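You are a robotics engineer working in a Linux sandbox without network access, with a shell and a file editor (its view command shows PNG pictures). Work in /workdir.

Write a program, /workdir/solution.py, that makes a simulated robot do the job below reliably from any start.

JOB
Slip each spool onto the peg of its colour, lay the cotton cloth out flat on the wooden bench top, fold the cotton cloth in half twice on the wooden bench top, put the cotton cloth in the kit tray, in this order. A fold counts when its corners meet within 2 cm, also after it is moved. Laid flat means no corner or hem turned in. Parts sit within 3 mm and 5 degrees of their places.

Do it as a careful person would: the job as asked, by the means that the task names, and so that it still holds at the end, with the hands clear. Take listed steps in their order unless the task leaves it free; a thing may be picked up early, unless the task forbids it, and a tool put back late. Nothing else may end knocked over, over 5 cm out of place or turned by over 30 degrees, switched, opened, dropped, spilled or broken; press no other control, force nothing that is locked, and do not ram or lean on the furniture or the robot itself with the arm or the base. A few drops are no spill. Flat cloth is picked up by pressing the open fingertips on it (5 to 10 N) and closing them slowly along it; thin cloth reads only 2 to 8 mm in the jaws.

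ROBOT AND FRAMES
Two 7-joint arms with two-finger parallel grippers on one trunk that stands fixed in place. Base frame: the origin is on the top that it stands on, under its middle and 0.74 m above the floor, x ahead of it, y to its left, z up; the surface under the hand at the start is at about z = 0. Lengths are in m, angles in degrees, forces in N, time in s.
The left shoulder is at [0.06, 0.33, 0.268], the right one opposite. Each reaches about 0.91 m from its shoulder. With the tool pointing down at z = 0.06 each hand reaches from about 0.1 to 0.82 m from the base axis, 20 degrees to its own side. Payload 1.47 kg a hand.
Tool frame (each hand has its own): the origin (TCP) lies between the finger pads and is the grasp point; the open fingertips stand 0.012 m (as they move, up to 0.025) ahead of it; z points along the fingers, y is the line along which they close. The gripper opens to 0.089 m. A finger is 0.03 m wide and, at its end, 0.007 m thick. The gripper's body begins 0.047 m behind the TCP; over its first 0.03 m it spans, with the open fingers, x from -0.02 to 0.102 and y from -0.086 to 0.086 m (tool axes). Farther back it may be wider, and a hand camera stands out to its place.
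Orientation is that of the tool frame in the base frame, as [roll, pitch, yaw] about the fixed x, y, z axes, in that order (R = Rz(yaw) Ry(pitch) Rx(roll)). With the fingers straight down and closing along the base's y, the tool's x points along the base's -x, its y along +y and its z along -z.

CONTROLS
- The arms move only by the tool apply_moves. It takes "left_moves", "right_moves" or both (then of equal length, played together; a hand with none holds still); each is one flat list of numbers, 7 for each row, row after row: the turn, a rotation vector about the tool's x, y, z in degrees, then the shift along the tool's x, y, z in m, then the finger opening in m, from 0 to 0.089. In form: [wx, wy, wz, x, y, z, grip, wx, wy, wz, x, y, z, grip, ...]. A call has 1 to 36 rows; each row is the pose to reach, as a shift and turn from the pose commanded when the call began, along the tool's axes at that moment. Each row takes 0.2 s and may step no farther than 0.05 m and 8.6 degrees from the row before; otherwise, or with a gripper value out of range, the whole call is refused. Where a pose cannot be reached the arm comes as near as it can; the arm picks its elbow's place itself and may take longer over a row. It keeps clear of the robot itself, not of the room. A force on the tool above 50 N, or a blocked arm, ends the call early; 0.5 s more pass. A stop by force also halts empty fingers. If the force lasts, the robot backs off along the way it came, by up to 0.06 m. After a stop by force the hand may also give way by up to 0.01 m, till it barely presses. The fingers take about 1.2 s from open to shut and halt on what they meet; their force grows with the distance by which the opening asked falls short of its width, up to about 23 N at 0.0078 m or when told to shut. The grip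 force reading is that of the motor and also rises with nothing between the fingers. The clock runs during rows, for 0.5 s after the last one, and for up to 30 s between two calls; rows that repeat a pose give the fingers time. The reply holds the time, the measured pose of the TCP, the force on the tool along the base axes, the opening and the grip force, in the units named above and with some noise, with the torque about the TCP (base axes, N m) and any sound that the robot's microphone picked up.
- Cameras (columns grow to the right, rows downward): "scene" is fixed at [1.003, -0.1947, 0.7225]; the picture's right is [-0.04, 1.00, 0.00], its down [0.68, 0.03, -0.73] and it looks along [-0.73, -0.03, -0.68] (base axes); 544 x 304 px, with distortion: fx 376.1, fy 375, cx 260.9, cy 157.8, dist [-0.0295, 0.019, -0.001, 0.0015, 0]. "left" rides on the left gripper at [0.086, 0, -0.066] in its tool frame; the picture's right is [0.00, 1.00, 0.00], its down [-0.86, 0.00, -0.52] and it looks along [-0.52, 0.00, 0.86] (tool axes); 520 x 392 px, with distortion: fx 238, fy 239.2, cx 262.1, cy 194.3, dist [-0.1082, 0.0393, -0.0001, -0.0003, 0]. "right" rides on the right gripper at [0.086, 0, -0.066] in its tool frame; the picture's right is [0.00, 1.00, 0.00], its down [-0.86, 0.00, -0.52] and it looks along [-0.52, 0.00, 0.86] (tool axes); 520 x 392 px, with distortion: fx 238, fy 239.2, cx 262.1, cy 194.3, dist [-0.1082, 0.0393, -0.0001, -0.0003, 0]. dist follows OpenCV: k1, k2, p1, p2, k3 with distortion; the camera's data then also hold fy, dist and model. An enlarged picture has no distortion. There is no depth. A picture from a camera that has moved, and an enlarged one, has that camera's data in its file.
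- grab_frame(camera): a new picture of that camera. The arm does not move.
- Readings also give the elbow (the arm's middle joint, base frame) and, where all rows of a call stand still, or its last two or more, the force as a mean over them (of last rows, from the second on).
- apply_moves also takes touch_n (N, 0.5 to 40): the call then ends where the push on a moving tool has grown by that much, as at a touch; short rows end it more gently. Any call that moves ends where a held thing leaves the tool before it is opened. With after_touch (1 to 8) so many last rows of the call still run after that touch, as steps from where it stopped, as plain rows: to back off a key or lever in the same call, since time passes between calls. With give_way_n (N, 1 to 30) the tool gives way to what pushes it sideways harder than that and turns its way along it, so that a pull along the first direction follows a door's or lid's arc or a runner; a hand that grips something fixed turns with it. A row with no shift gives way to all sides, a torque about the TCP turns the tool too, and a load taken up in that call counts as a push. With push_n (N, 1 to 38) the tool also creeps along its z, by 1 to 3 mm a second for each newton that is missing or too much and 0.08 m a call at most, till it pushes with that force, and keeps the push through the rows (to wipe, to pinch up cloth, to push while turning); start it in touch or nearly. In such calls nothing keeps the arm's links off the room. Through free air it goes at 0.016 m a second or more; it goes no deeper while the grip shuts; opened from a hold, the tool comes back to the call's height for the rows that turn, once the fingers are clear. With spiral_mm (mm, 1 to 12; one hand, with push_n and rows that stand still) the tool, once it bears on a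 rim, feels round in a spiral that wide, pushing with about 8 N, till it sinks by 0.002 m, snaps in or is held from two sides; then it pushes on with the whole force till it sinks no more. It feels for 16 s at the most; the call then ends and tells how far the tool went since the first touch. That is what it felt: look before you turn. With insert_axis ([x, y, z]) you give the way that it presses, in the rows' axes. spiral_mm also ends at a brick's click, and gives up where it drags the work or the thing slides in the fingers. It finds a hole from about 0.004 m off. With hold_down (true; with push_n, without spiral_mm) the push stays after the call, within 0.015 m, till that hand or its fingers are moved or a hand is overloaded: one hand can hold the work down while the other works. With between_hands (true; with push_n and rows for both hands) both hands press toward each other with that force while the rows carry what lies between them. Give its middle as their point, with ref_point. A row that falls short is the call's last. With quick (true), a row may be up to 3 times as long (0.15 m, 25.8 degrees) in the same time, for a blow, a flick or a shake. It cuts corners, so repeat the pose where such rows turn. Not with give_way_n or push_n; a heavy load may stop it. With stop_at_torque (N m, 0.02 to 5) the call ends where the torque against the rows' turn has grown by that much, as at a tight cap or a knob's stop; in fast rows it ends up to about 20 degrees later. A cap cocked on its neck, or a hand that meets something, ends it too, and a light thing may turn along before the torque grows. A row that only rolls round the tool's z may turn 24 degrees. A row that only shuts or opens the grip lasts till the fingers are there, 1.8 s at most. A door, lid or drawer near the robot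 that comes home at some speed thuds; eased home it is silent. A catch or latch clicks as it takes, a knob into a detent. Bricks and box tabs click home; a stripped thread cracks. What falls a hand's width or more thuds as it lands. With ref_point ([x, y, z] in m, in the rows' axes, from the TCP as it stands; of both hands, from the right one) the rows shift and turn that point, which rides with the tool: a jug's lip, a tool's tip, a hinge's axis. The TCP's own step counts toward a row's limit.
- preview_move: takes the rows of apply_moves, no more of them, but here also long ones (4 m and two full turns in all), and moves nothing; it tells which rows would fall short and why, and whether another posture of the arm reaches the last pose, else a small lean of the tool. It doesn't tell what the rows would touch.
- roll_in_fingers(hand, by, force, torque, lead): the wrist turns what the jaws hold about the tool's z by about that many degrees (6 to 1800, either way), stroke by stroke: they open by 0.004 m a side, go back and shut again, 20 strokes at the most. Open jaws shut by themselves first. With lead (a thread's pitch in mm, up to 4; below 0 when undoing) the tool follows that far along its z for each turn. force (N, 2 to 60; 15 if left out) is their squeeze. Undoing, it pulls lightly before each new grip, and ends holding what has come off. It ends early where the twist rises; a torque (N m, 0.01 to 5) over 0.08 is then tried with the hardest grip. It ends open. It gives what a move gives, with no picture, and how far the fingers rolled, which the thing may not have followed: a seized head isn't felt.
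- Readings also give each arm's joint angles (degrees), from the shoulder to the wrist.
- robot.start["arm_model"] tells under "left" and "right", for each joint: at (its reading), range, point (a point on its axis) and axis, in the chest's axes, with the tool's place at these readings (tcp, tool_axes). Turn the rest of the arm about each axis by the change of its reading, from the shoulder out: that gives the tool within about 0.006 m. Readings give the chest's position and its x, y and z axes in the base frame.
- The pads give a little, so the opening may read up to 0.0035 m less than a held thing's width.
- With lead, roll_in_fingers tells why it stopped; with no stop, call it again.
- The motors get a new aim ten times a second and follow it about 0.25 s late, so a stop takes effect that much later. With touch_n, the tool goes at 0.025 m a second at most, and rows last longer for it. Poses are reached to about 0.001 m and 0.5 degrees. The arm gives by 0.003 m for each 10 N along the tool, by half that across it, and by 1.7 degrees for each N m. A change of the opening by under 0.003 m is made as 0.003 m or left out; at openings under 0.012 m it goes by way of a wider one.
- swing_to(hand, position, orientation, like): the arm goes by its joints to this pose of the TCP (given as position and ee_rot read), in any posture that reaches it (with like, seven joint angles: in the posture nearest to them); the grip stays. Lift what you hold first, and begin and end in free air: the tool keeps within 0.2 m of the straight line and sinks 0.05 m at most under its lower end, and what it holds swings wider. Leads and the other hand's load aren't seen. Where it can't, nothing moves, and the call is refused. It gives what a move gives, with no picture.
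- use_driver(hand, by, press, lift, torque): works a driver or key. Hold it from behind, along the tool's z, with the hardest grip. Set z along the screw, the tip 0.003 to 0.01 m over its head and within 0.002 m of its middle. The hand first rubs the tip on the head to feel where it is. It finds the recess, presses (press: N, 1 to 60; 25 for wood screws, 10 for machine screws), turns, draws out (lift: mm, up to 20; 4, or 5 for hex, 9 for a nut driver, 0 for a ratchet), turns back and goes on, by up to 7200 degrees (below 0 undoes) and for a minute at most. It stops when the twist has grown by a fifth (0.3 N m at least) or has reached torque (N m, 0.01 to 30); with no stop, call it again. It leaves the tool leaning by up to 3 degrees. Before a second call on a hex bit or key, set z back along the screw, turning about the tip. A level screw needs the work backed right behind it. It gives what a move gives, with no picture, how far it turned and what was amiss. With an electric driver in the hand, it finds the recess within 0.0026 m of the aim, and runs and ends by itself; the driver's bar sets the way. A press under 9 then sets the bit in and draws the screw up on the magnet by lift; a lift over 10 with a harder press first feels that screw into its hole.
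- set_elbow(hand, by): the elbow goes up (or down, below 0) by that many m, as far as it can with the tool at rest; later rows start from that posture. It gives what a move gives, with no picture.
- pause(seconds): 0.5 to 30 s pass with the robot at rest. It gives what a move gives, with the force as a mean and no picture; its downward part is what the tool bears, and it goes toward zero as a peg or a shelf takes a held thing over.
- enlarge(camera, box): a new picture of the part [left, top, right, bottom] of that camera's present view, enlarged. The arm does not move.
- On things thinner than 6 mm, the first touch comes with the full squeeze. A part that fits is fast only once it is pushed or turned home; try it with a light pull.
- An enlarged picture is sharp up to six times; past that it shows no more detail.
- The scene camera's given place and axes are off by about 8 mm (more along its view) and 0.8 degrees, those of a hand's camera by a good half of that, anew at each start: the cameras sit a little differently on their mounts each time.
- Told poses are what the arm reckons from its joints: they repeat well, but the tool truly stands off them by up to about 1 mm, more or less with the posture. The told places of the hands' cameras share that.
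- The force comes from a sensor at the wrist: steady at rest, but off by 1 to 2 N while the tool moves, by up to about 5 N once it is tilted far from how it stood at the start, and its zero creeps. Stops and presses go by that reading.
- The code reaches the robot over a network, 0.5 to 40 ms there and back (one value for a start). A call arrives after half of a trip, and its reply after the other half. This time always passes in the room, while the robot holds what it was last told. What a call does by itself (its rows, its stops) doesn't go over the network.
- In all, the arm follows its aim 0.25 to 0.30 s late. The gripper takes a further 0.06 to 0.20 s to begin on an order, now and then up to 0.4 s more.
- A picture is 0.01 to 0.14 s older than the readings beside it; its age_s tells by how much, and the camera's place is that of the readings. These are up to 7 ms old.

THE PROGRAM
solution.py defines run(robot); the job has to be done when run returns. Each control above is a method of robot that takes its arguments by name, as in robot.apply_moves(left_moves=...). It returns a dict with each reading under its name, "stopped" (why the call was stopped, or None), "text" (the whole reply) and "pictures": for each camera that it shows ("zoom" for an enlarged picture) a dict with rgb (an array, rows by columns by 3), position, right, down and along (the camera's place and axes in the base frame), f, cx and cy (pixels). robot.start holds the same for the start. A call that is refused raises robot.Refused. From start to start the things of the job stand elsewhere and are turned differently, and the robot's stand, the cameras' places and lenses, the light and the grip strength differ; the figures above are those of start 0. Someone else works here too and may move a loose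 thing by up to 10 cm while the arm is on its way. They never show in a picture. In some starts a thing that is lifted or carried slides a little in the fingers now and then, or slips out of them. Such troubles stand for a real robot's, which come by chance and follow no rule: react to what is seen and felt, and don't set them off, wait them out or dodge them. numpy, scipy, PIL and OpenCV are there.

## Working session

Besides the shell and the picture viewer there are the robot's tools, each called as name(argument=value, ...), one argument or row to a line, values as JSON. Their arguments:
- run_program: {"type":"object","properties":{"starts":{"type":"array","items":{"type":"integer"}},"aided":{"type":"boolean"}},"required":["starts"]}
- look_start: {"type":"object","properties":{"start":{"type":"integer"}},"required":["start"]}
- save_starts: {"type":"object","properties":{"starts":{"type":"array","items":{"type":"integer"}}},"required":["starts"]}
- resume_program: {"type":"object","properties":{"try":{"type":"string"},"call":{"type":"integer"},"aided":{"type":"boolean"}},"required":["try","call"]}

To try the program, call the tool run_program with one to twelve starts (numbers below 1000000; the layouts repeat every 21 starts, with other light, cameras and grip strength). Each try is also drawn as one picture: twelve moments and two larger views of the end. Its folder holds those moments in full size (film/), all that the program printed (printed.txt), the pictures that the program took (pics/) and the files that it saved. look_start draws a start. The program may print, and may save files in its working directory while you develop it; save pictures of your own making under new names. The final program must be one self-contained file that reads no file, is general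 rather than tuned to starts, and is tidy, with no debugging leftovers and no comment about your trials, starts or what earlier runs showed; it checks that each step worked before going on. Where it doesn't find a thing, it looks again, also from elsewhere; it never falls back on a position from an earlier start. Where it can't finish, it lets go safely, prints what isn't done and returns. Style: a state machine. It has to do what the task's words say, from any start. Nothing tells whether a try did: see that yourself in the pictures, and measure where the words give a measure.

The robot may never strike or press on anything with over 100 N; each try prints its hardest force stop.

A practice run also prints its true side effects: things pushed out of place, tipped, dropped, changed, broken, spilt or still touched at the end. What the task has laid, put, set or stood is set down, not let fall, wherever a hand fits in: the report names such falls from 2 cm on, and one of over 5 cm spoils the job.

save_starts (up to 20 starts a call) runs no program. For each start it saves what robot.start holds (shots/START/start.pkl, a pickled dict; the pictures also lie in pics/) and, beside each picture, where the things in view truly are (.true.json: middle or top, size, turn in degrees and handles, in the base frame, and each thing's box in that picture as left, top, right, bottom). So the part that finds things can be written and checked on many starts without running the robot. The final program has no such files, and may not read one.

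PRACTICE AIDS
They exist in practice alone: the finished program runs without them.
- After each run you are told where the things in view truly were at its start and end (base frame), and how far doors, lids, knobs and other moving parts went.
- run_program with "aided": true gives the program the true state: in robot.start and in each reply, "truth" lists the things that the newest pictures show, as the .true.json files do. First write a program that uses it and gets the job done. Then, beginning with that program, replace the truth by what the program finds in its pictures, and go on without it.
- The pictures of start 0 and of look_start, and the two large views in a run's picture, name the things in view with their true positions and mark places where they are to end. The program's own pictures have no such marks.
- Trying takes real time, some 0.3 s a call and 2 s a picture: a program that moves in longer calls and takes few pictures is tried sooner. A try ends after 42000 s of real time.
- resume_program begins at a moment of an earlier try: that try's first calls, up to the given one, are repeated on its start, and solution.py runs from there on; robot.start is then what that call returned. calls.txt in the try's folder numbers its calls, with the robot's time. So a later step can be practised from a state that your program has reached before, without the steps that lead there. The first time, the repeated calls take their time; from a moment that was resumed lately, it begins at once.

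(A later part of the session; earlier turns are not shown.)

```bash
cd /workdir; cat src/d_*.py src/e_*.py src/f_*.py
```

```text
# ---------------------------------------------------------------- finding the cloth

BLUE = (-0.35, 0.62)
SIZE = 0.355

Corner = collections.namedtuple('Corner', 'place index inward onward clean')
Corner.__doc__ = """A point of the outline, with the directions of the outline before and after it, both leading away from it."""


def fit_line(points):
    """A point and a direction; strays count little."""
    line = cv2.fitLine((points * 1000).astype(np.float32), cv2.DIST_FAIR, 1.0, 0.01, 0.01).ravel().astype(float)
    return line[2:] / 1000, line[:2] * np.sign(line[:2] @ (points[-1] - points[0]) + 1e-12)


def crossing(first, second):
    (a, u), (b, v) = first, second
    return a + u * ((b - a) @ perp(v)) / (u @ perp(v))


def cloth_mask(chart, view):
    """Where blue cloth and its white stripes are, and where the picture shows nothing of the bench.

    Glaring wood looks white too, so glare counts as cloth only where other cloth lies around it.
    """
    rgb, inside = view.sample(chart.points, 0.003)
    rgb = blur(rgb, 0.6)
    red, blue = np.moveaxis(tint(rgb), -1, 0)
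    dyed = cv2.morphologyEx(((blue - red > 0.68) & (red < -0.15) & (blue > 0.35)).astype(np.uint8), cv2.MORPH_OPEN, disc(1))
    black = cv2.morphologyEx(((rgb[..., 2] < 0.45) & (dyed == 0)).astype(np.uint8), cv2.MORPH_OPEN, disc(0.004 / chart.step))
    near = cv2.dilate(dyed, disc(0.014 / chart.step)) > 0
    mask = near & (blue - red > 0.3) & (red < -0.08) & (blue > 0.1) & (black == 0)
    sure = cv2.morphologyEx((mask & (rgb[..., 0] * view.wood[0] < 246)).astype(np.uint8), cv2.MORPH_OPEN, disc(1))
    mask &= cv2.morphologyEx(sure, cv2.MORPH_CLOSE, disc(0.018 / chart.step)) > 0
    return rgb, cv2.morphologyEx(mask.astype(np.uint8), cv2.MORPH_OPEN, disc(1)), ~inside | (black > 0)


class Cloth:
    """The cloth as seen from above: its outline (anticlockwise, a point each millimetre) and the run of its stripes."""

    def __init__(self, view, centre, half):
        self.view, self.chart = view, Chart(centre, half, max(0.001, half / 350))
        rgb, mask, hidden = cloth_mask(self.chart, view)
        contours = cv2.findContours(mask, cv2.RETR_EXTERNAL, cv2.CHAIN_APPROX_NONE)[0]
        contour = max(contours, key=cv2.contourArea, default=np.zeros((1, 1, 2), np.int32))
        self.area = cv2.contourArea(contour) * self.chart.step ** 2
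        if self.area < 0.001:
            raise Trouble('the cloth is not in view')
        self.mask = cv2.drawContours(np.zeros_like(mask), [contour], -1, 1, -1)
        self.centre = self.chart.points[self.mask > 0].mean(0)
        line = ndimage.gaussian_filter1d(self.chart.place(contour[::-1, 0]), 1.2, axis=0, mode='wrap')
        run = np.r_[0, np.cumsum(np.linalg.norm(np.diff(line, axis=0), axis=1))]
        self.outline = np.array([np.interp(np.arange(0, run[-1], 0.001), run, axis) for axis in line.T]).T
        hidden = cv2.dilate(np.pad(hidden[1:-1, 1:-1], 1, constant_values=True).astype(np.uint8), disc(4))
        self.cut = self.chart.read(hidden, self.outline) > 0
        self.white = blur(np.log(rgb[..., 0] / rgb[..., 2]), 0.8)
        down, right = np.gradient(self.white)
        core = cv2.erode(self.mask, disc(0.0055 / self.chart.step))
        self.flow = np.array([down ** 2 - right ** 2, -2 * down * right, down ** 2 + right ** 2]) * core

    def along(self, first, last):
        return self.outline[np.arange(first, last, np.sign(last - first)) % len(self.outline)]

    def inner(self, inset):
        """The points of the cloth that are this far within its outline."""
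        return self.chart.points[cv2.erode(self.mask, disc(inset / self.chart.step)) > 0]

    def stripes(self, centre, radius):
        """The direction of the stripes near this place, and how well they agree on it (0 to 1)."""
        near = cv2.circle(np.zeros_like(self.mask), np.round(self.chart.pixel(centre)).astype(int), int(radius / self.chart.step), 1, -1)
        flow = self.flow[:, near > 0].sum(1)
        return towards(bearing(flow) / 2), np.hypot(*flow[:2]) / (flow[2] + 1e-9)

    def corners(self):
        """The points where the outline turns. A clean one is square, with straight edges and stripes along one of them."""
        before, after = (np.roll(self.outline, k, axis=0) - self.outline for k in (20, -20))
        angle = np.degrees(np.arctan2(after[:, 0] * before[:, 1] - after[:, 1] * before[:, 0], np.sum(after * before, axis=1))) % 360
        found = []
        for i in np.flatnonzero((angle < 140) & (angle == ndimage.minimum_filter1d(angle, 31, mode='wrap'))):
            if self.cut[np.arange(i - 25, i + 25) % len(self.cut)].any():
                continue
            arms = [self.along(i + 5 * way, i + 42 * way) for way in (-1, 1)]
            lines = [fit_line(arm) for arm in arms]
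            (_, inward), (_, onward) = lines
            crooked = max(np.std((arm - point) @ perp(way)) for arm, (point, way) in zip(arms, lines))
            run, even = self.stripes(self.outline[i] + 0.022 * (inward + onward), 0.02)
            askew = min(abs(run @ inward), abs(run @ onward))
            clean = even * np.exp(-(inward @ onward / 0.35) ** 2 - (crooked / 0.002) ** 2 - (askew / 0.35) ** 2)
            place = crossing(*lines) if clean > 0.4 else self.outline[i]
            found.append(Corner(place, i, inward, onward, float(clean)))
        return found

    def hems(self):
        """Pairs of corners that may end one hem, as (worth, first, second). Stripes meet a hem squarely or run along it."""
        count = len(self.outline)
        tangent = np.roll(self.outline, -5, axis=0) - np.roll(self.outline, 5, axis=0)
        doubled = 2 * np.arctan2(tangent[:, 1], tangent[:, 0])
        flow = [self.chart.read(blur(part, 0.005 / self.chart.step), self.outline) for part in self.flow]
        square = -(flow[0] * np.cos(doubled) + flow[1] * np.sin(doubled)) / (flow[2] + 1e-9)
        found, whole = [], SIZE * 1000
        for a, b in itertools.permutations(self.corners(), 2):
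            arc = np.arange(a.index, a.index + (b.index - a.index) % count) % count
            if dist(a.place, b.place) > 0.11:
                across = np.sum(square[arc]) / whole
                length = 0.6 * np.exp(-((len(arc) - whole) / 30) ** 2) - 0.6 * max(len(arc) - 380, 0) / 100
                found.append((a.clean + b.clean + max(1.3 * across, -across) + length, a, b))
        return found

    def frame(self):
        """The four straight edges nearest to the outline: their crossings (anticlockwise), and how far the outline falls short of each."""
        box = cv2.boxPoints(cv2.minAreaRect((self.outline * 1000).astype(np.float32))) / 1000
        nearest = sorted(np.linalg.norm(self.outline - corner, axis=1).argmin() for corner in box)
        lines = []
        for first, last in zip(nearest, nearest[1:] + [nearest[0] + len(self.outline)]):
            if last - first < 40:
                return None
            lines.append(fit_line(self.along(first + 10, last - 10)))
        if any(abs(lines[k - 1][1] @ lines[k][1]) > 0.5 for k in range(4)):
            return None
        corners = np.array([crossing(lines[k - 1], lines[k]) for k in range(4)])
        return corners, np.array([np.linalg.norm(self.outline - corner, axis=1).min() for corner in corners])

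    def flawed_hems(self):
        """The hems of a nearly flat cloth, as (worth, first, second): the more of their corners is missing, the more they are worth."""
        places, gaps = self.frame() or ([], [])
        corners = []
        for k, (place, gap) in enumerate(zip(places, gaps)):
            inward, onward = unit(places[k - 1] - place), unit(places[k - 3] - place)
            corners.append(Corner(place + 0.6 * gap * unit(inward + onward), k, inward, onward, 1.0))
        return [(60 * (gaps[k - 1] + gaps[k]), corners[k - 1], corners[k]) for k in range(len(corners))]

    def rectangle(self, short, long, fault, droop=0.0):
        """The corners (anticlockwise), if the outline keeps within `fault` of a rectangle whose sides lie in these ranges.

        An end that droops may make the sides look shorter.
        """
        frame = self.frame()
        if frame is None or self.cut.any():
            return None
        corners, gaps = frame
        sides = np.roll(corners, 1, axis=0) - corners
        lengths = np.sort(np.linalg.norm(sides, axis=1))
        fits = short[0] - droop <= lengths[0] and lengths[1] <= short[1] and long[0] - droop <= lengths[2] and lengths[3] <= long[1]
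        astray = np.min([np.abs((self.outline - corner) @ perp(unit(side))) for corner, side in zip(corners, sides)], axis=0)
        return corners if fits and max(gaps.max(), astray.max()) <= fault else None


def hanging_depth(view, left, right):
    """How far down the cloth hangs between these two fingertips."""
    places, step = np.linspace(left[:2], right[:2], 100), 0.003
    heights = np.arange(left[2], 0.0, -step)
    red, green, blue = np.moveaxis(blur(view.sample(np.broadcast_to(places, (len(heights), *places.shape)), heights[:, None])[0] * view.wood, 1), -1, 0)
    dyed = cv2.morphologyEx(((blue > 1.12 * red) & (blue > 1.06 * green)).astype(np.uint8), cv2.MORPH_CLOSE, disc(7))
    return step * np.median(dyed.sum(0))


# ---------------------------------------------------------------- the workplace

class Workplace:
    """The bench, the tray and the cloth as last seen, and the ways to look at them."""
    SURVEY = [(0.45, 0.4, 0.28, -70, 0), (0.45, 0.28, 0.4, 0, 12), (0.48, 0.18, 0.28, 70, 0), (0.5, 0.16, 0.17, 40, 0)]

    def __init__(self, rig):
        self.rig, self.eyes = rig, Eyes(rig)
        self.tray = self.cloth_at = None

    def tour(self, poses, aside=0.0):
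        """Pictures from both hands at each of these mirrored poses."""
        views = {hand: [] for hand in HANDS}
        for x, y, z, turn, lean in poses:
            if self.rig.reach({h: dict(p=[x + aside, (y + aside) * SIDE[h], z], yaw=180 + turn * SIDE[h], lean=(lean, 0), grip=OPEN, ease=True)
                               for h in HANDS}):
                for hand in HANDS:
                    views[hand].append(self.eyes.wide(hand))
        return views

    def survey(self, aside):
        """Finds the tray, the cloth and the edges of the bench, and how the hand cameras sit on their mounts."""
        views = self.tour(self.SURVEY, aside)
        self.tray = self._any_tray(views['left'] + views['right'])
        for hand in HANDS:
            chart = Chart([0.42, 0.3 * SIDE[hand]], [0.3, 0.55], 0.002)
            fix = calibrate(views[hand], chart, self.tray.distance(chart.points) > 0.03)
            if fix is None:
                raise Trouble(f'the {hand} camera sees too little bare wood')
            self.eyes.fix[hand] = fix
            views[hand] = [view.refixed(fix) for view in views[hand]]
        self.rig.front, self.rig.right_edge = bench_edges(views['right'], Chart([0.5, -0.5], [0.25, 0.5], 0.002))
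        self.cloth_at = self._any_cloth(views['right'] + views['left'])

    def _any_tray(self, views):
        """The tray from these views, or else from a better look at where they show its coloured discs."""
        def better():
            discs = [point for view in views for point, _ in find_discs(view, view.middle(), 0.35)]
            for turn in (0, 35, -35) if discs else ():
                yield self.look(np.median(discs, axis=0), 0.3, turn=turn)

        for view in itertools.chain(sorted(views, key=lambda view: -view.position[2])[:4], better()):
            tray = find_tray(view, view.middle(), 0.35, self.tray)
            if tray:
                return tray
        raise Trouble('the tray is not in view')

    def _any_cloth(self, views):
        seen = []
        for view in views:
            with contextlib.suppress(Trouble):
                seen.append(Cloth(view, view.middle(), 0.5))
        if not seen:
            raise Trouble('the cloth is not in view')
        return max(seen, key=lambda cloth: cloth.area).centre

    def feel_front(self):
        """Finds the front edge of the bench exactly, by touching it lightly with shut fingers."""
        rig = self.rig
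        above = dict(tip=[rig.front + 0.04, -0.3, 0.06], yaw=180, lean=(6, 0), grip=0.0)
        down = {'right': at_height(above, -0.015, step=0.006)}
        if not self.alone('right', above, down):
            raise Trouble('the front edge is out of reach')
        rig.go(down, touch_n=4)
        touched = rig.move({'right': dict(by=[-0.05, 0, 0], step=0.004)}, touch_n=3)
        x, _, z = rig.position('right')
        rig.go({'right': [dict(by=[0.02, 0, 0]), dict(z=0.1)]})
        felt = x - z * np.tan(np.radians(6)) - 0.0185
        if not touched or abs(felt - rig.front) > 0.012:
            rig.front = (rig.front + felt) / 2
            raise Trouble('the front edge is not where it was seen')
        rig.front = felt

    def room(self, points):
        """How far these points are from the tray, the robot's feet and the right edge of the bench."""
        posts = [np.linalg.norm(points - post, axis=-1) - 0.075 for post in [arm.base for arm in self.rig.arm.values()] + [(0, 0)]]
        return np.min([points[..., 1] - self.rig.right_edge, self.tray.distance(points), *posts], axis=0)

    def lanes(self, depth, half, wanted=-0.06):
        """Values of y at which the bench is free for `half` to each side and for `depth` from its front edge, the best first."""
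        lane = Chart([self.rig.front - depth / 2, 0], [depth / 2, half], 0.01).points
        rooms = {y: self.room(lane + [0, y]).min() for y in np.arange(-0.6, 0.1, 0.015)}
        free = [y for y, room in rooms.items() if room > 0.004]
        if not free:
            raise Trouble('there is no room for the cloth on the bench')
        return sorted(free, key=lambda y: abs(y - wanted) + 2 * max(0.035 - rooms[y], 0))

    def strain(self, hand, point, near, far):
        """How far this point is outside the ring in which the hand works easily."""
        radius = dist(point, self.rig.arm[hand].base)
        return max(near - radius, 0) + max(radius - far, 0)

    def parked(self, hand, azimuth=5):
        heading = SIDE[hand] * azimuth
        return dict(p=[*(self.rig.arm[hand].base + 0.42 * towards(heading)), 0.27], yaw=heading + 180, grip=OPEN)

    def alone(self, hand, way, *stages):
        """Takes one hand to this waypoint and parks the other clear of it and of the stages after it. Returns whether it did."""
        return any(self.rig.reach({hand: way, OTHER[hand]: self.parked(OTHER[hand], azimuth)}, *stages) for azimuth in (5, 30, 55))

    def look(self, centre, half, heading=None, turn=0, hand=None, grip=OPEN):
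        """A picture from above of what lies within `half` of this place, square to `heading` if that is given."""
        hands = [hand] if hand else HANDS if centre[1] > 0.05 else HANDS[::-1]
        height = np.clip(half / 0.46, 0.25, 0.53)
        for hand, shift in itertools.product(hands, (0, 0.04, -0.04, 0.08, -0.08, 0.12, -0.12, 0.16, -0.16, 0.2, -0.2, 0.25, -0.25)):
            yaw = self.rig.arm[hand].azimuth(centre) + 180 + turn
            if heading is not None:
                yaw += (heading - yaw + 45) % 90 - 45
            lean = (np.degrees(np.arctan2(shift, height)) - 17) * towards(yaw)
            tcp = [*(centre - shift * towards(yaw)), height] - tool_axes(yaw, *lean) @ self.eyes.mount[hand].position
            if self.alone(hand, dict(p=tcp, yaw=yaw, lean=lean, grip=grip)):
                return self.eyes.close(hand, centre, half)
        raise Trouble('no place to look from')

    def see_tray(self, hand=None, grip=OPEN):
        for half, turn in ((0.2, 0), (0.3, 35), (0.3, -35)):
            view = self.look(self.tray.centre, half, turn=turn, hand=hand, grip=grip)
            tray = find_tray(view, self.tray.centre, half + 0.05, self.tray)
            if tray:
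                self.tray = tray
                return view
        raise Trouble('the tray is not in view')

    def mind_tray(self):
        """Keeps the hands clear of the tray and its spools, wherever the parked left hand now sees them."""
        view = self.eyes.wide('left')
        self.tray = find_tray(view, self.tray.centre, 0.3, self.tray) or self.tray
        self.rig.things = np.vstack([Rig.POLE, self.tray.balls()])

    def see_cloth(self, half=0.25, heading=None):
        """The cloth from above; where a part of it is out of sight, from elsewhere too."""
        seen = []
        for turn in (0, 0, 40, -40):
            try:
                seen.append(Cloth(self.look(self.cloth_at, half, heading, turn), self.cloth_at, half + 0.1))
            except Trouble:
                self.cloth_at, heading = self._any_cloth(sum(self.tour(self.SURVEY[:3]).values(), [])), None
                continue
            self.cloth_at, half, heading = seen[-1].centre, min(half + 0.06, 0.3), None
            if not seen[-1].cut.any():
                return seen[-1]
        if not seen:
            raise Trouble('the cloth is not in view')
        return max(seen, key=lambda cloth: cloth.area)


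# ---------------------------------------------------------------- putting spools on pegs

class Spools:
    """Heights here are those of the middle of the finger pads."""
    LOOK, CARRY, OVER_PEG, HOLD = 0.135, 0.104, 0.09, 0.04
    SEATED = 0.06
    JAWS = 0.056
    TILTS = range(0, 33, 4)

    def __init__(self, rig, place):
        self.rig, self.place, self.eyes = rig, place, place.eyes
        self.hand = min(HANDS, key=lambda h: dist(rig.arm[h].base, place.tray.centre))

    def way(self, spot, z, tilt, **more):
        """The pads over this spot, with the fingers tilted towards the arm's base."""
        azimuth = self.rig.arm[self.hand].azimuth(spot)
        lean = -tilt * towards(azimuth)
        return dict(p=[*spot, z] - 0.012 * tool_axes(azimuth + 180, *lean)[:, 2], yaw=azimuth + 180, lean=lean, **more)

    def height(self):
        return self.rig.position(self.hand)[2] + 0.012 * self.rig.axes(self.hand)[2, 2]

    def tilt_for(self, *spots):
        """The least tilt with which the hand can go down at each of these spots in turn."""
        for tilt in self.TILTS:
            if self.rig.can({self.hand: [self.way(spot, z, tilt) for spot in spots for z in (self.CARRY, self.HOLD, self.CARRY + 0.01)]}):
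                return tilt
        raise Trouble('a spool or its peg is out of reach')

    def holds(self):
        return self.rig.grip[self.hand] < 0.01 and 0.026 < self.rig.width(self.hand) < 0.04

    def mount(self, spot):
        """Takes the spool that stands at about this spot to the peg of its colour."""
        rig, hand = self.rig, self.hand
        if not any(self.place.alone(hand, self.way(spot, self.LOOK, tilt, grip=self.JAWS)) for tilt in self.TILTS):
            raise Trouble('a spool is out of reach')
        view = self.eyes.close(hand, spot, 0.035, (TRAY_FLOOR, SPOOL_TOP))
        spot = min(find_spools(view, spot, 0.035), key=lambda seen: dist(seen, spot), default=None)
        colour = None if spot is None else twine_colour(view, spot)
        if colour is None:
            raise Trouble('the spool is not where it was')
        tilt = self.tilt_for(spot, self.place.tray.pegs[colour])
        rig.go({hand: [self.way(spot, self.CARRY, tilt), self.way(spot, 0.068, tilt, step=0.02)]})
        rig.go({hand: self.way(spot, self.HOLD, tilt, step=0.005)}, touch_n=7)
        rig.move({hand: dict(grip=0.0)})
        try:
            self.deliver(colour, tilt)
        except Trouble:
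            self.put_down(tilt)
            raise
        rig.move({hand: dict(grip=0.045)})
        rig.go({hand: dict(z=self.CARRY + 0.012)})

    def deliver(self, colour, tilt):
        rig, hand = self.rig, self.hand
        for _ in range(3):
            if not self.holds():
                raise Trouble('no spool in the fingers')
            peg = self.place.tray.pegs[colour]
            rig.go({hand: [dict(z=max(rig.position(hand)[2], self.CARRY + 0.012)), self.way(peg, self.CARRY, tilt)]})
            view = self.eyes.close(hand, peg, 0.04, (TRAY_FLOOR,))
            found = [seen for seen, own in find_discs(view, peg, 0.05) if own == colour]
            if not found:
                self.place.see_tray(hand, grip=0.0)
            elif self.slip_on(found[0], tilt):
                return
        raise Trouble('the spool does not go onto its peg')

    def slip_on(self, peg, tilt):
        rig, hand = self.rig, self.hand
        rig.go({hand: [self.way(peg, self.CARRY - 0.004, tilt), dict(rows=2)]})
        for force in (3, 9):
            if self.height() > self.SEATED:
                rig.move({hand: dict(z=0.05, step=0.004)}, touch_n=force)
        if self.height() > self.SEATED and self.holds():
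            rig.move({hand: dict(rows=4)}, push_n=8, spiral_mm=5, insert_axis=(-rig.axes(hand)[2]).tolist())
        if self.HOLD + 0.004 < self.height() < 0.079:
            rig.move({hand: dict(z=0.05, step=0.004)}, touch_n=6)
        return self.holds() and self.height() < self.SEATED

    def put_down(self, tilt):
        """Stands a spool that is still in the fingers on a free part of the tray's floor."""
        rig, hand, tray = self.rig, self.hand, self.place.tray
        if self.holds():
            spots = [tray.bay + 0.07 * (i * tray.along + j * tray.across) for i, j in itertools.product((-1, 0, 1), repeat=2)]
            spots.sort(key=lambda spot: -min([dist(spot, other) for other in tray.loose], default=0))
            for spot in spots:
                ways = [dict(z=max(rig.position(hand)[2], self.CARRY + 0.012)), self.way(spot, self.CARRY, tilt)]
                if rig.can({hand: ways}, {hand: dict(z=0.045)}):
                    rig.move({hand: ways})
                    break
            rig.move({hand: dict(z=0.045, step=0.005)}, touch_n=3)
        rig.move({hand: dict(grip=self.JAWS)})
```

```bash
cd /workdir; cat src/g_*.py
```

```text
# ---------------------------------------------------------------- laying the cloth flat

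Grip = collections.namedtuple('Grip', 'cost way state')
Spot = collections.namedtuple('Spot', 'place outward deeper jaws')
Spot.__doc__ = """Where to pinch, the heading from there out over the hem, the shift for a second try, and the opening of the fingers."""


def middle_of(pair):
    return (pair['left'] + pair['right']) / 2


def abreast(middle, heading, span, z, yaws, **more):
    """Waypoints for both hands, `span` apart along `heading` (from right to left); yaws count from that heading."""
    return {h: dict(p=[*(middle + SIDE[h] * towards(heading) * span / 2), z], yaw=heading + yaws[h], **more) for h in HANDS}


def in_turn(*steps):
    return {hand: [step[hand] for step in steps] for hand in steps[0]}


def both(*ways):
    return {hand: list(ways) for hand in HANDS}


class Fingers:
    """Pinching cloth up from the bench, sliding it along under pressed fingertips, and letting go of it."""
    JAWS = 0.05
    ONE_LAYER = 0.0014

    def __init__(self, rig, place):
        self.rig, self.place = rig, place

    def grips(self, hand, spot, closing, jaws=JAWS, skews=(0,)):
        """The ways to stand the open fingers on this spot, closing along this heading, each with its cost and the arm's state."""
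        found, azimuth = [], self.rig.arm[hand].azimuth(spot)
        for side, skew, lean in itertools.product((90, -90), skews, (0, 12, -12, 24, -24)):
            yaw = closing + side + skew
            way = dict(tip=[*(spot + 0.008 * np.sign(lean) * towards(yaw)), 0.008], yaw=yaw, lean=lean * towards(yaw), grip=jaws)
            pose = self.rig.pose_at(hand, way)
            q = self.rig.posture(hand, pose)
            if q is not None:
                found.append(Grip(abs(lean) / 12 + abs(skew) / 12 + abs(wrap(yaw - azimuth - 180)) / 200, way, (pose, q)))
        return found

    def stances(self, grips):
        """The safe ways to use one of these grips for each hand at once, the cheapest for each set of yaws."""
        rig, found = self.rig, set()
        for picks in sorted(itertools.product(*grips.values()), key=lambda picks: sum(grip.cost for grip in picks)):
            ways = {hand: grip.way for hand, grip in zip(grips, picks)}
            yaws = tuple(way['yaw'] for way in ways.values())
            if yaws not in found and rig.gap_in({hand: grip.state for hand, grip in zip(grips, picks)}) > -0.003:
                state = rig.stance(self.hover(ways))
                if state and rig.can(self.descent(ways), state=state):
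                    found.add(yaws)
                    yield ways

    @staticmethod
    def hover(ways):
        return {hand: at_height(way, 0.075, ease=True) for hand, way in ways.items()}

    @staticmethod
    def descent(ways):
        return {hand: [at_height(way, way['tip'][2] + 0.014), way] for hand, way in ways.items()}

    def pinch(self, ways, deeper):
        """From above these waypoints, pinches the cloth up. A hand that stays empty tries again, shifted by `deeper`."""
        rig = self.rig
        for _ in range(3):
            rig.go(self.descent(ways))
            rig.move({h: [dict(rows=5), dict(grip=0.0)] for h in ways}, push_n=7)
            if any(rig.width(h) > 0.018 for h in ways):
                rig.move({h: [dict(rows=2, grip=rig.width(h) * (rig.width(h) > 0.018)), dict(grip=0.0)] for h in ways}, push_n=7)
            rig.move({h: dict(by=[0, 0, 0.014], grip=0.0, rows=2) for h in ways})
            ways = {h: dict(way, tip=np.add(way['tip'], [*deeper[h], 0]), grip=way['grip'] + 0.006)
                    for h, way in ways.items() if rig.width(h) < self.ONE_LAYER}
            if not ways:
                return
            rig.move({h: [dict(grip=way['grip']), at_height(way, 0.03)] for h, way in ways.items()})
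        raise Trouble('the fingers did not get hold of the cloth')

    def carry(self, ways):
        self.rig.go(ways)
        if any(map(self.rig.empty, ways)):
            raise Trouble('the cloth slipped out of the fingers')

    def slide(self, ways, paths):
        """Presses the fingertips on the cloth at these waypoints and takes it along the paths. Returns whether they could."""
        rig, hover = self.rig, self.hover(ways)
        paths = {hand: [dict(rows=5), *path, dict(rows=2)] for hand, path in paths.items()}
        off = {hand: [dict(by=[0, 0, 0.02]), dict(z=0.11, ease=True)] for hand in ways}
        stages = self.descent(ways), paths, off
        if not (rig.reach(hover, *stages) if len(ways) == 2 else self.place.alone(*hover.popitem(), *stages)):
            return False
        rig.go(stages[0])
        rig.go(paths, push_n=5)
        rig.go(off)
        return True

    def let_go(self, home):
        """Lowers whatever cloth is still held onto the bench, opens the fingers and lifts the hands off."""
        rig = self.rig
        shut = [hand for hand in HANDS if rig.grip[hand] < 0.004]

        def attempt(*choices, **options):
            for ways in choices:
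                with contextlib.suppress(Trouble):
                    return rig.move({hand: ways for hand in shut}, **options)

        if shut:
            middle = np.mean([rig.position(hand) for hand in shut], axis=0)
            if middle[2] > 0.12:
                attempt(*([dict(by=[*(share * (home - middle[:2])), 0], ease=True), dict(z=0.08, ease=True)] for share in (1, 0.5, 0)))
            attempt(dict(z=0.036, step=0.005, ease=True), touch_n=5)
            rig.open(shut, 0.02)
            for hand in shut:
                with contextlib.suppress(Trouble):
                    rig.move({hand: dict(by=-0.04 * rig.axes(hand)[:, 2])})
        rig.rise(HANDS, 0.12)


class Spreading:
    """Hangs the cloth from the corners of a hem and draws it onto the bench till that hem is past the front edge.

    Let go there, the hem falls open by its own weight; then the cloth is slid back onto the bench.
    """
    TAUT = 0.327
    BEYOND = 0.023
    DEPTH = SIZE + 0.014
    THIN = 0.04

    def __init__(self, rig, place, fingers):
        self.rig, self.place, self.fingers = rig, place, fingers
        self.laid = self.drawn = False
        self.area, self.stale = 0.0, 0
        self.dice = np.random.default_rng(0)

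    def lanes(self):
        return self.place.lanes(self.DEPTH, SIZE / 2)

    def home(self):
        return np.array([self.rig.front - self.DEPTH / 2, self.lanes()[0]])

    @staticmethod
    def spot(corner, first):
        """The spot for the first or the second corner of a hem."""
        bisector, turn = bearing(corner.inward + corner.onward), 45 if first else -45
        inset = 0.014 if corner.clean > 0.4 else 0.022
        return Spot(corner.place + inset * towards(bisector - turn) + (Fingers.JAWS / 2 + 0.005) * towards(bisector + turn),
                    bisector + turn + 180, 0.005 * towards(bisector), Fingers.JAWS)

    def top_layer(self, cloth):
        """Two spots some way apart within the outline, for light pinches that take only what lies on top."""
        inner = cloth.inner(0.022)
        axis = np.linalg.eigh(np.cov(cloth.outline.T))[1][:, 1]
        for turn in (0, 40, -40) if len(inner) else ():
            along, aside = towards(bearing(axis) + turn), self.dice.uniform(-0.06, 0.06)
            places = [inner[np.linalg.norm(inner - cloth.centre - aside * perp(along) - k * along, axis=1).argmin()] for k in (-0.115, 0.115)]
            yield [Spot(place, bearing(along) - 90, 0.004 * unit(cloth.centre - place), self.THIN) for place in places]

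    def choices(self, cloth):
        """Pairs of spots to hang the cloth from, as (worth, first, second), the best first.

        A nearly flat cloth is taken by its worst corners. The longer it has not opened up, the more a fresh grip is worth.
        """
        def sideways(a, b):
            forward, sideward = perp(unit(a.place - b.place))
            return 0.3 * self.laid * (abs(sideward) - max(forward, 0))

        nearly = cloth.area > (0.85 if self.stale else 0.96) * SIZE ** 2
        hems = nearly and cloth.flawed_hems() or cloth.hems()
        pairs = [(worth + sideways(a, b), self.spot(a, True), self.spot(b, False)) for worth, a, b in hems]
        if self.stale and not nearly:
            pairs += [(1 + 0.6 * self.stale, *spots) for spots in self.top_layer(cloth)]
        return sorted((pair for pair in pairs if max(spot.place[0] for spot in pair[1:]) < self.rig.front - 0.005), key=lambda pair: -pair[0])

    def spread(self, cloth, skip):
        """Lays the cloth by the likeliest pair of spots; if both hands cannot get at it, draws one corner nearer."""
        self.stale = 0 if cloth.area > self.area + 0.01 else self.stale + 1
        self.area = cloth.area
        pairs = self.choices(cloth)
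        for worth, a, b in pairs[skip:7]:
            if self.drawn or self.laid or skip or worth > pairs[0][0] - 0.25:
                if dist(a.place, b.place) > 0.15 and any(self.lay_by(*share) for share in self.shares(a, b)):
                    self.stale = -1 if a.jaws == self.THIN else self.stale
                    return
        home, pulls = self.home(), []
        for _, a, b in sorted(cloth.hems(), key=lambda hem: -hem[0])[:1]:
            ends = self.shares(a, b)[0][1]
            for hand in sorted(HANDS, key=lambda h: -self.awkward(h, ends[h].place)):
                pulls.append((ends[hand], ends[hand] is a, home + [-0.02, 0.14 * SIDE[hand]]))
        pulls += [(corner, True, home) for corner in sorted(cloth.corners(), key=lambda corner: -corner.clean)]
        pulls.sort(key=lambda pull: unit(pull[2] - pull[0].place) @ unit(pull[0].place - cloth.centre) < -0.1)
        if not any(self.draw(*pull) for pull in pulls if pull[0].place[0] < self.rig.front):
            raise Trouble('no corner of the cloth is in reach')

    def awkward(self, hand, place):
        return self.place.strain(hand, place, 0.26, 0.6) + self.place.strain(OTHER[hand], place, 0.28, np.inf)

    @staticmethod
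    def shares(a, b):
        """The ways to share out the ends of a hem between the hands, each with the heading that the hem then faces."""
        leftwards = unit(b.place - a.place)[1]
        ways = [(leftwards + 0.35, 0, dict(left=b, right=a)), (-leftwards - 0.35, 180, dict(left=a, right=b))]
        return [way[1:] for way in sorted(ways, key=lambda way: -way[0]) if way[0] > -0.95]

    def hoist(self, ways, middle, span, yaws):
        """From these pinches up into the hang, turning the line between the hands on the way."""
        tips = {h: np.array(ways[h]['tip'][:2]) for h in HANDS}
        heading = 90 + wrap(bearing(tips['left'] - tips['right']) - 90)
        first, last = np.array([*middle_of(tips), heading, dist(*tips.values())]), np.array([*middle, 90, span])
        steps = [{h: dict(z=0.1, grip=0.0, ease=True) for h in HANDS}]
        for share in np.linspace(0, 1, 3 + int(abs(heading - 90) / 40))[1:]:
            x, y, turned, apart = first + share * (last - first)
            own = {h: yaws[h] - (1 - share) * wrap(yaws[h] + heading - ways[h]['yaw']) for h in HANDS}
            steps.append(abreast(np.array([x, y]), turned, apart, 0.1 + 0.275 * share ** 0.6, own, lean=(0, 0), ease=True))
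        return in_turn(*steps)

    def lay_by(self, facing, spots):
        """Lays the cloth by these two spots. Returns whether the hands could get at them.

        Only a cloth that hangs wide and long is let go past the edge: a bunched one could pull itself off the bench.
        """
        rig, fingers = self.rig, self.fingers
        span = np.clip(dist(spots['left'].place, spots['right'].place) - 0.008, 0.155, 0.29)
        grips = {h: fingers.grips(h, spot.place, spot.outward, spot.jaws, (0, 25, -25)) for h, spot in spots.items()}
        stretch = {'left': dict(by=[0, 0.345 - span, 0], ease=True)}
        off = both(dict(grip=0.03, rows=3), dict(by=[0.012, 0, 0.035], step=0.015), dict(z=0.11, ease=True))
        for ways, lane in ((ways, lane) for ways in itertools.islice(fingers.stances(grips), 14) for lane in self.lanes()[:7:3]):
            yaws = {h: ways[h]['yaw'] + facing - spots[h].outward - 90 for h in HANDS}
            hang = self.hoist(ways, [rig.front - 0.27, lane + (span - self.TAUT) / 2], span, yaws)
            stages = fingers.descent(ways), hang, stretch, self.lay_path(lane, yaws, self.TAUT, self.BEYOND), off
            if rig.reach(fingers.hover(ways), *stages):
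                break
        else:
            return False
        fingers.pinch(ways, {h: spot.deeper for h, spot in spots.items()})
        fingers.carry(hang)
        for force in (1.2, 2.5):
            if span < 0.3:
                rig.move({'left': dict(by=[0, 0.345 - span, 0], ease=True)}, touch_n=force)
                span = dist(rig.position('left'), rig.position('right'))
        depth = hanging_depth(self.place.eyes.scene(), *(rig.position(h) + fingertips(rig.pose(h)) for h in HANDS))
        paths = [self.lay_path(lane, yaws, span - 0.003, self.BEYOND if depth > 0.25 and span > 0.26 else -0.07, lean) for lean in (22, 10)]
        fingers.carry(next((path for path in paths if rig.can(path, off)), paths[0]))
        rig.move(off)
        self.place.cloth_at, self.laid, self.drawn = np.array([rig.front - 0.15, lane]), True, False
        return True

    def lay_path(self, lane, yaws, span, beyond, lean=22):
        """From the hang down onto the bench, till the fingertips are this far beyond its front edge."""
        def at(x, z, lean, **more):
            return abreast(np.array([x, lane]), 90, span, z, yaws, lean=(lean, 0), ease=True, **more)

        end = self.rig.front + beyond - 0.009
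        start = max(end - 0.345, 0.285)
        return in_turn(at(start, 0.365, 0, step=0.025), at(start, 0.365, 0, rows=6), at(start + 0.02, 0.335, 0, step=0.02),
                       at(start + 0.07, 0.305, 0, step=0.025), at(end - 0.03, 0.075, lean, step=0.035), at(end, 0.032, lean, step=0.015))

    def draw(self, corner, first, target):
        """Draws a corner towards the target with one hand."""
        rig, fingers = self.rig, self.fingers
        inward = unit(corner.inward + corner.onward)
        spots = [self.spot(corner, first)[:2], self.spot(corner, not first)[:2], (corner.place + 0.03 * inward, bearing(inward) + 90)]
        t = unit(target - corner.place)
        end = corner.place + t * np.clip(0.6 * dist(target, corner.place), 0.1, 0.28)
        turn = np.clip(wrap(bearing(t) - bearing(-inward)), -50, 50)
        options = [(grip.cost + 0.5 * rank, hand, grip.way) for rank, spot in enumerate(spots) for hand in HANDS for grip in fingers.grips(hand, *spot)]
        for (_, hand, way), share in itertools.product(sorted(options, key=lambda option: option[0]), (1, 0)):
            yaw = way['yaw'] + share * turn
            path = {hand: [dict(z=0.07, grip=0.0, step=0.02, ease=True),
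                           dict(p=[*(end - 0.04 * t), 0.07], yaw=yaw, lean=(0, 0), step=0.025, ease=True),
                           dict(p=[*end, 0.031], step=0.02, ease=True)]}
            if self.place.alone(hand, fingers.hover({hand: way})[hand], fingers.descent({hand: way}), path):
                fingers.pinch({hand: way}, {hand: 0.005 * inward})
                rig.go(path)
                rig.move({hand: [dict(grip=0.025, rows=2), dict(z=0.11, ease=True)]})
                self.place.cloth_at, self.laid, self.drawn = (self.place.cloth_at + end) / 2, False, True
                return True
        return False

    def hauls(self, cloth):
        """How far each of the rear corners has to go back for the whole cloth to fit on the bench."""
        ahead = np.array([cloth.outline[np.argmax(cloth.outline @ [-1, SIDE[h]]), 0] for h in HANDS]) - self.rig.front + self.DEPTH
        return dict(zip(HANDS, ahead if np.ptp(ahead) < 0.04 else [ahead.mean()] * 2))

    def haul(self, cloth):
        """Slides a cloth that hangs over the front edge back onto the bench, by its rear corners."""
        rig, shifts = self.rig, self.hauls(cloth)
        extra = max(0.015 - min(shifts.values()), 0)
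        for inset, turn in itertools.product((0.025, 0.045), (0, 60, -60)):
            inner, ways, paths = cloth.inner(inset), {}, {}
            for h in HANDS if len(inner) else ():
                spot, by = inner[np.argmax(inner @ [-1, SIDE[h]])], [-shifts[h] - extra, 0.002 * SIDE[h]]
                yaw = rig.arm[h].azimuth(spot) + 180 + SIDE[h] * turn
                leans = [rig.arm[h].ease(np.array([*place, 0.03, yaw, 0, 0, 0]), 21)[4:6] for place in (spot, spot + by)]
                ways[h] = dict(tip=[*spot, 0.008], yaw=yaw, lean=max(leans, key=np.linalg.norm), grip=0.012)
                paths[h] = [dict(by=[*by, 0], step=0.008)]
            if ways and any(self.fingers.slide({h: ways[h] for h in hands}, {h: paths[h] for h in hands})
                            for hands in [HANDS] + [[h] for h in HANDS] * (inset > 0.03 and turn < 0)):
                self.place.cloth_at = self.place.cloth_at - [sum(shifts.values()) / 4, 0]
                return
        raise Trouble('the rear of the cloth is out of reach')
```

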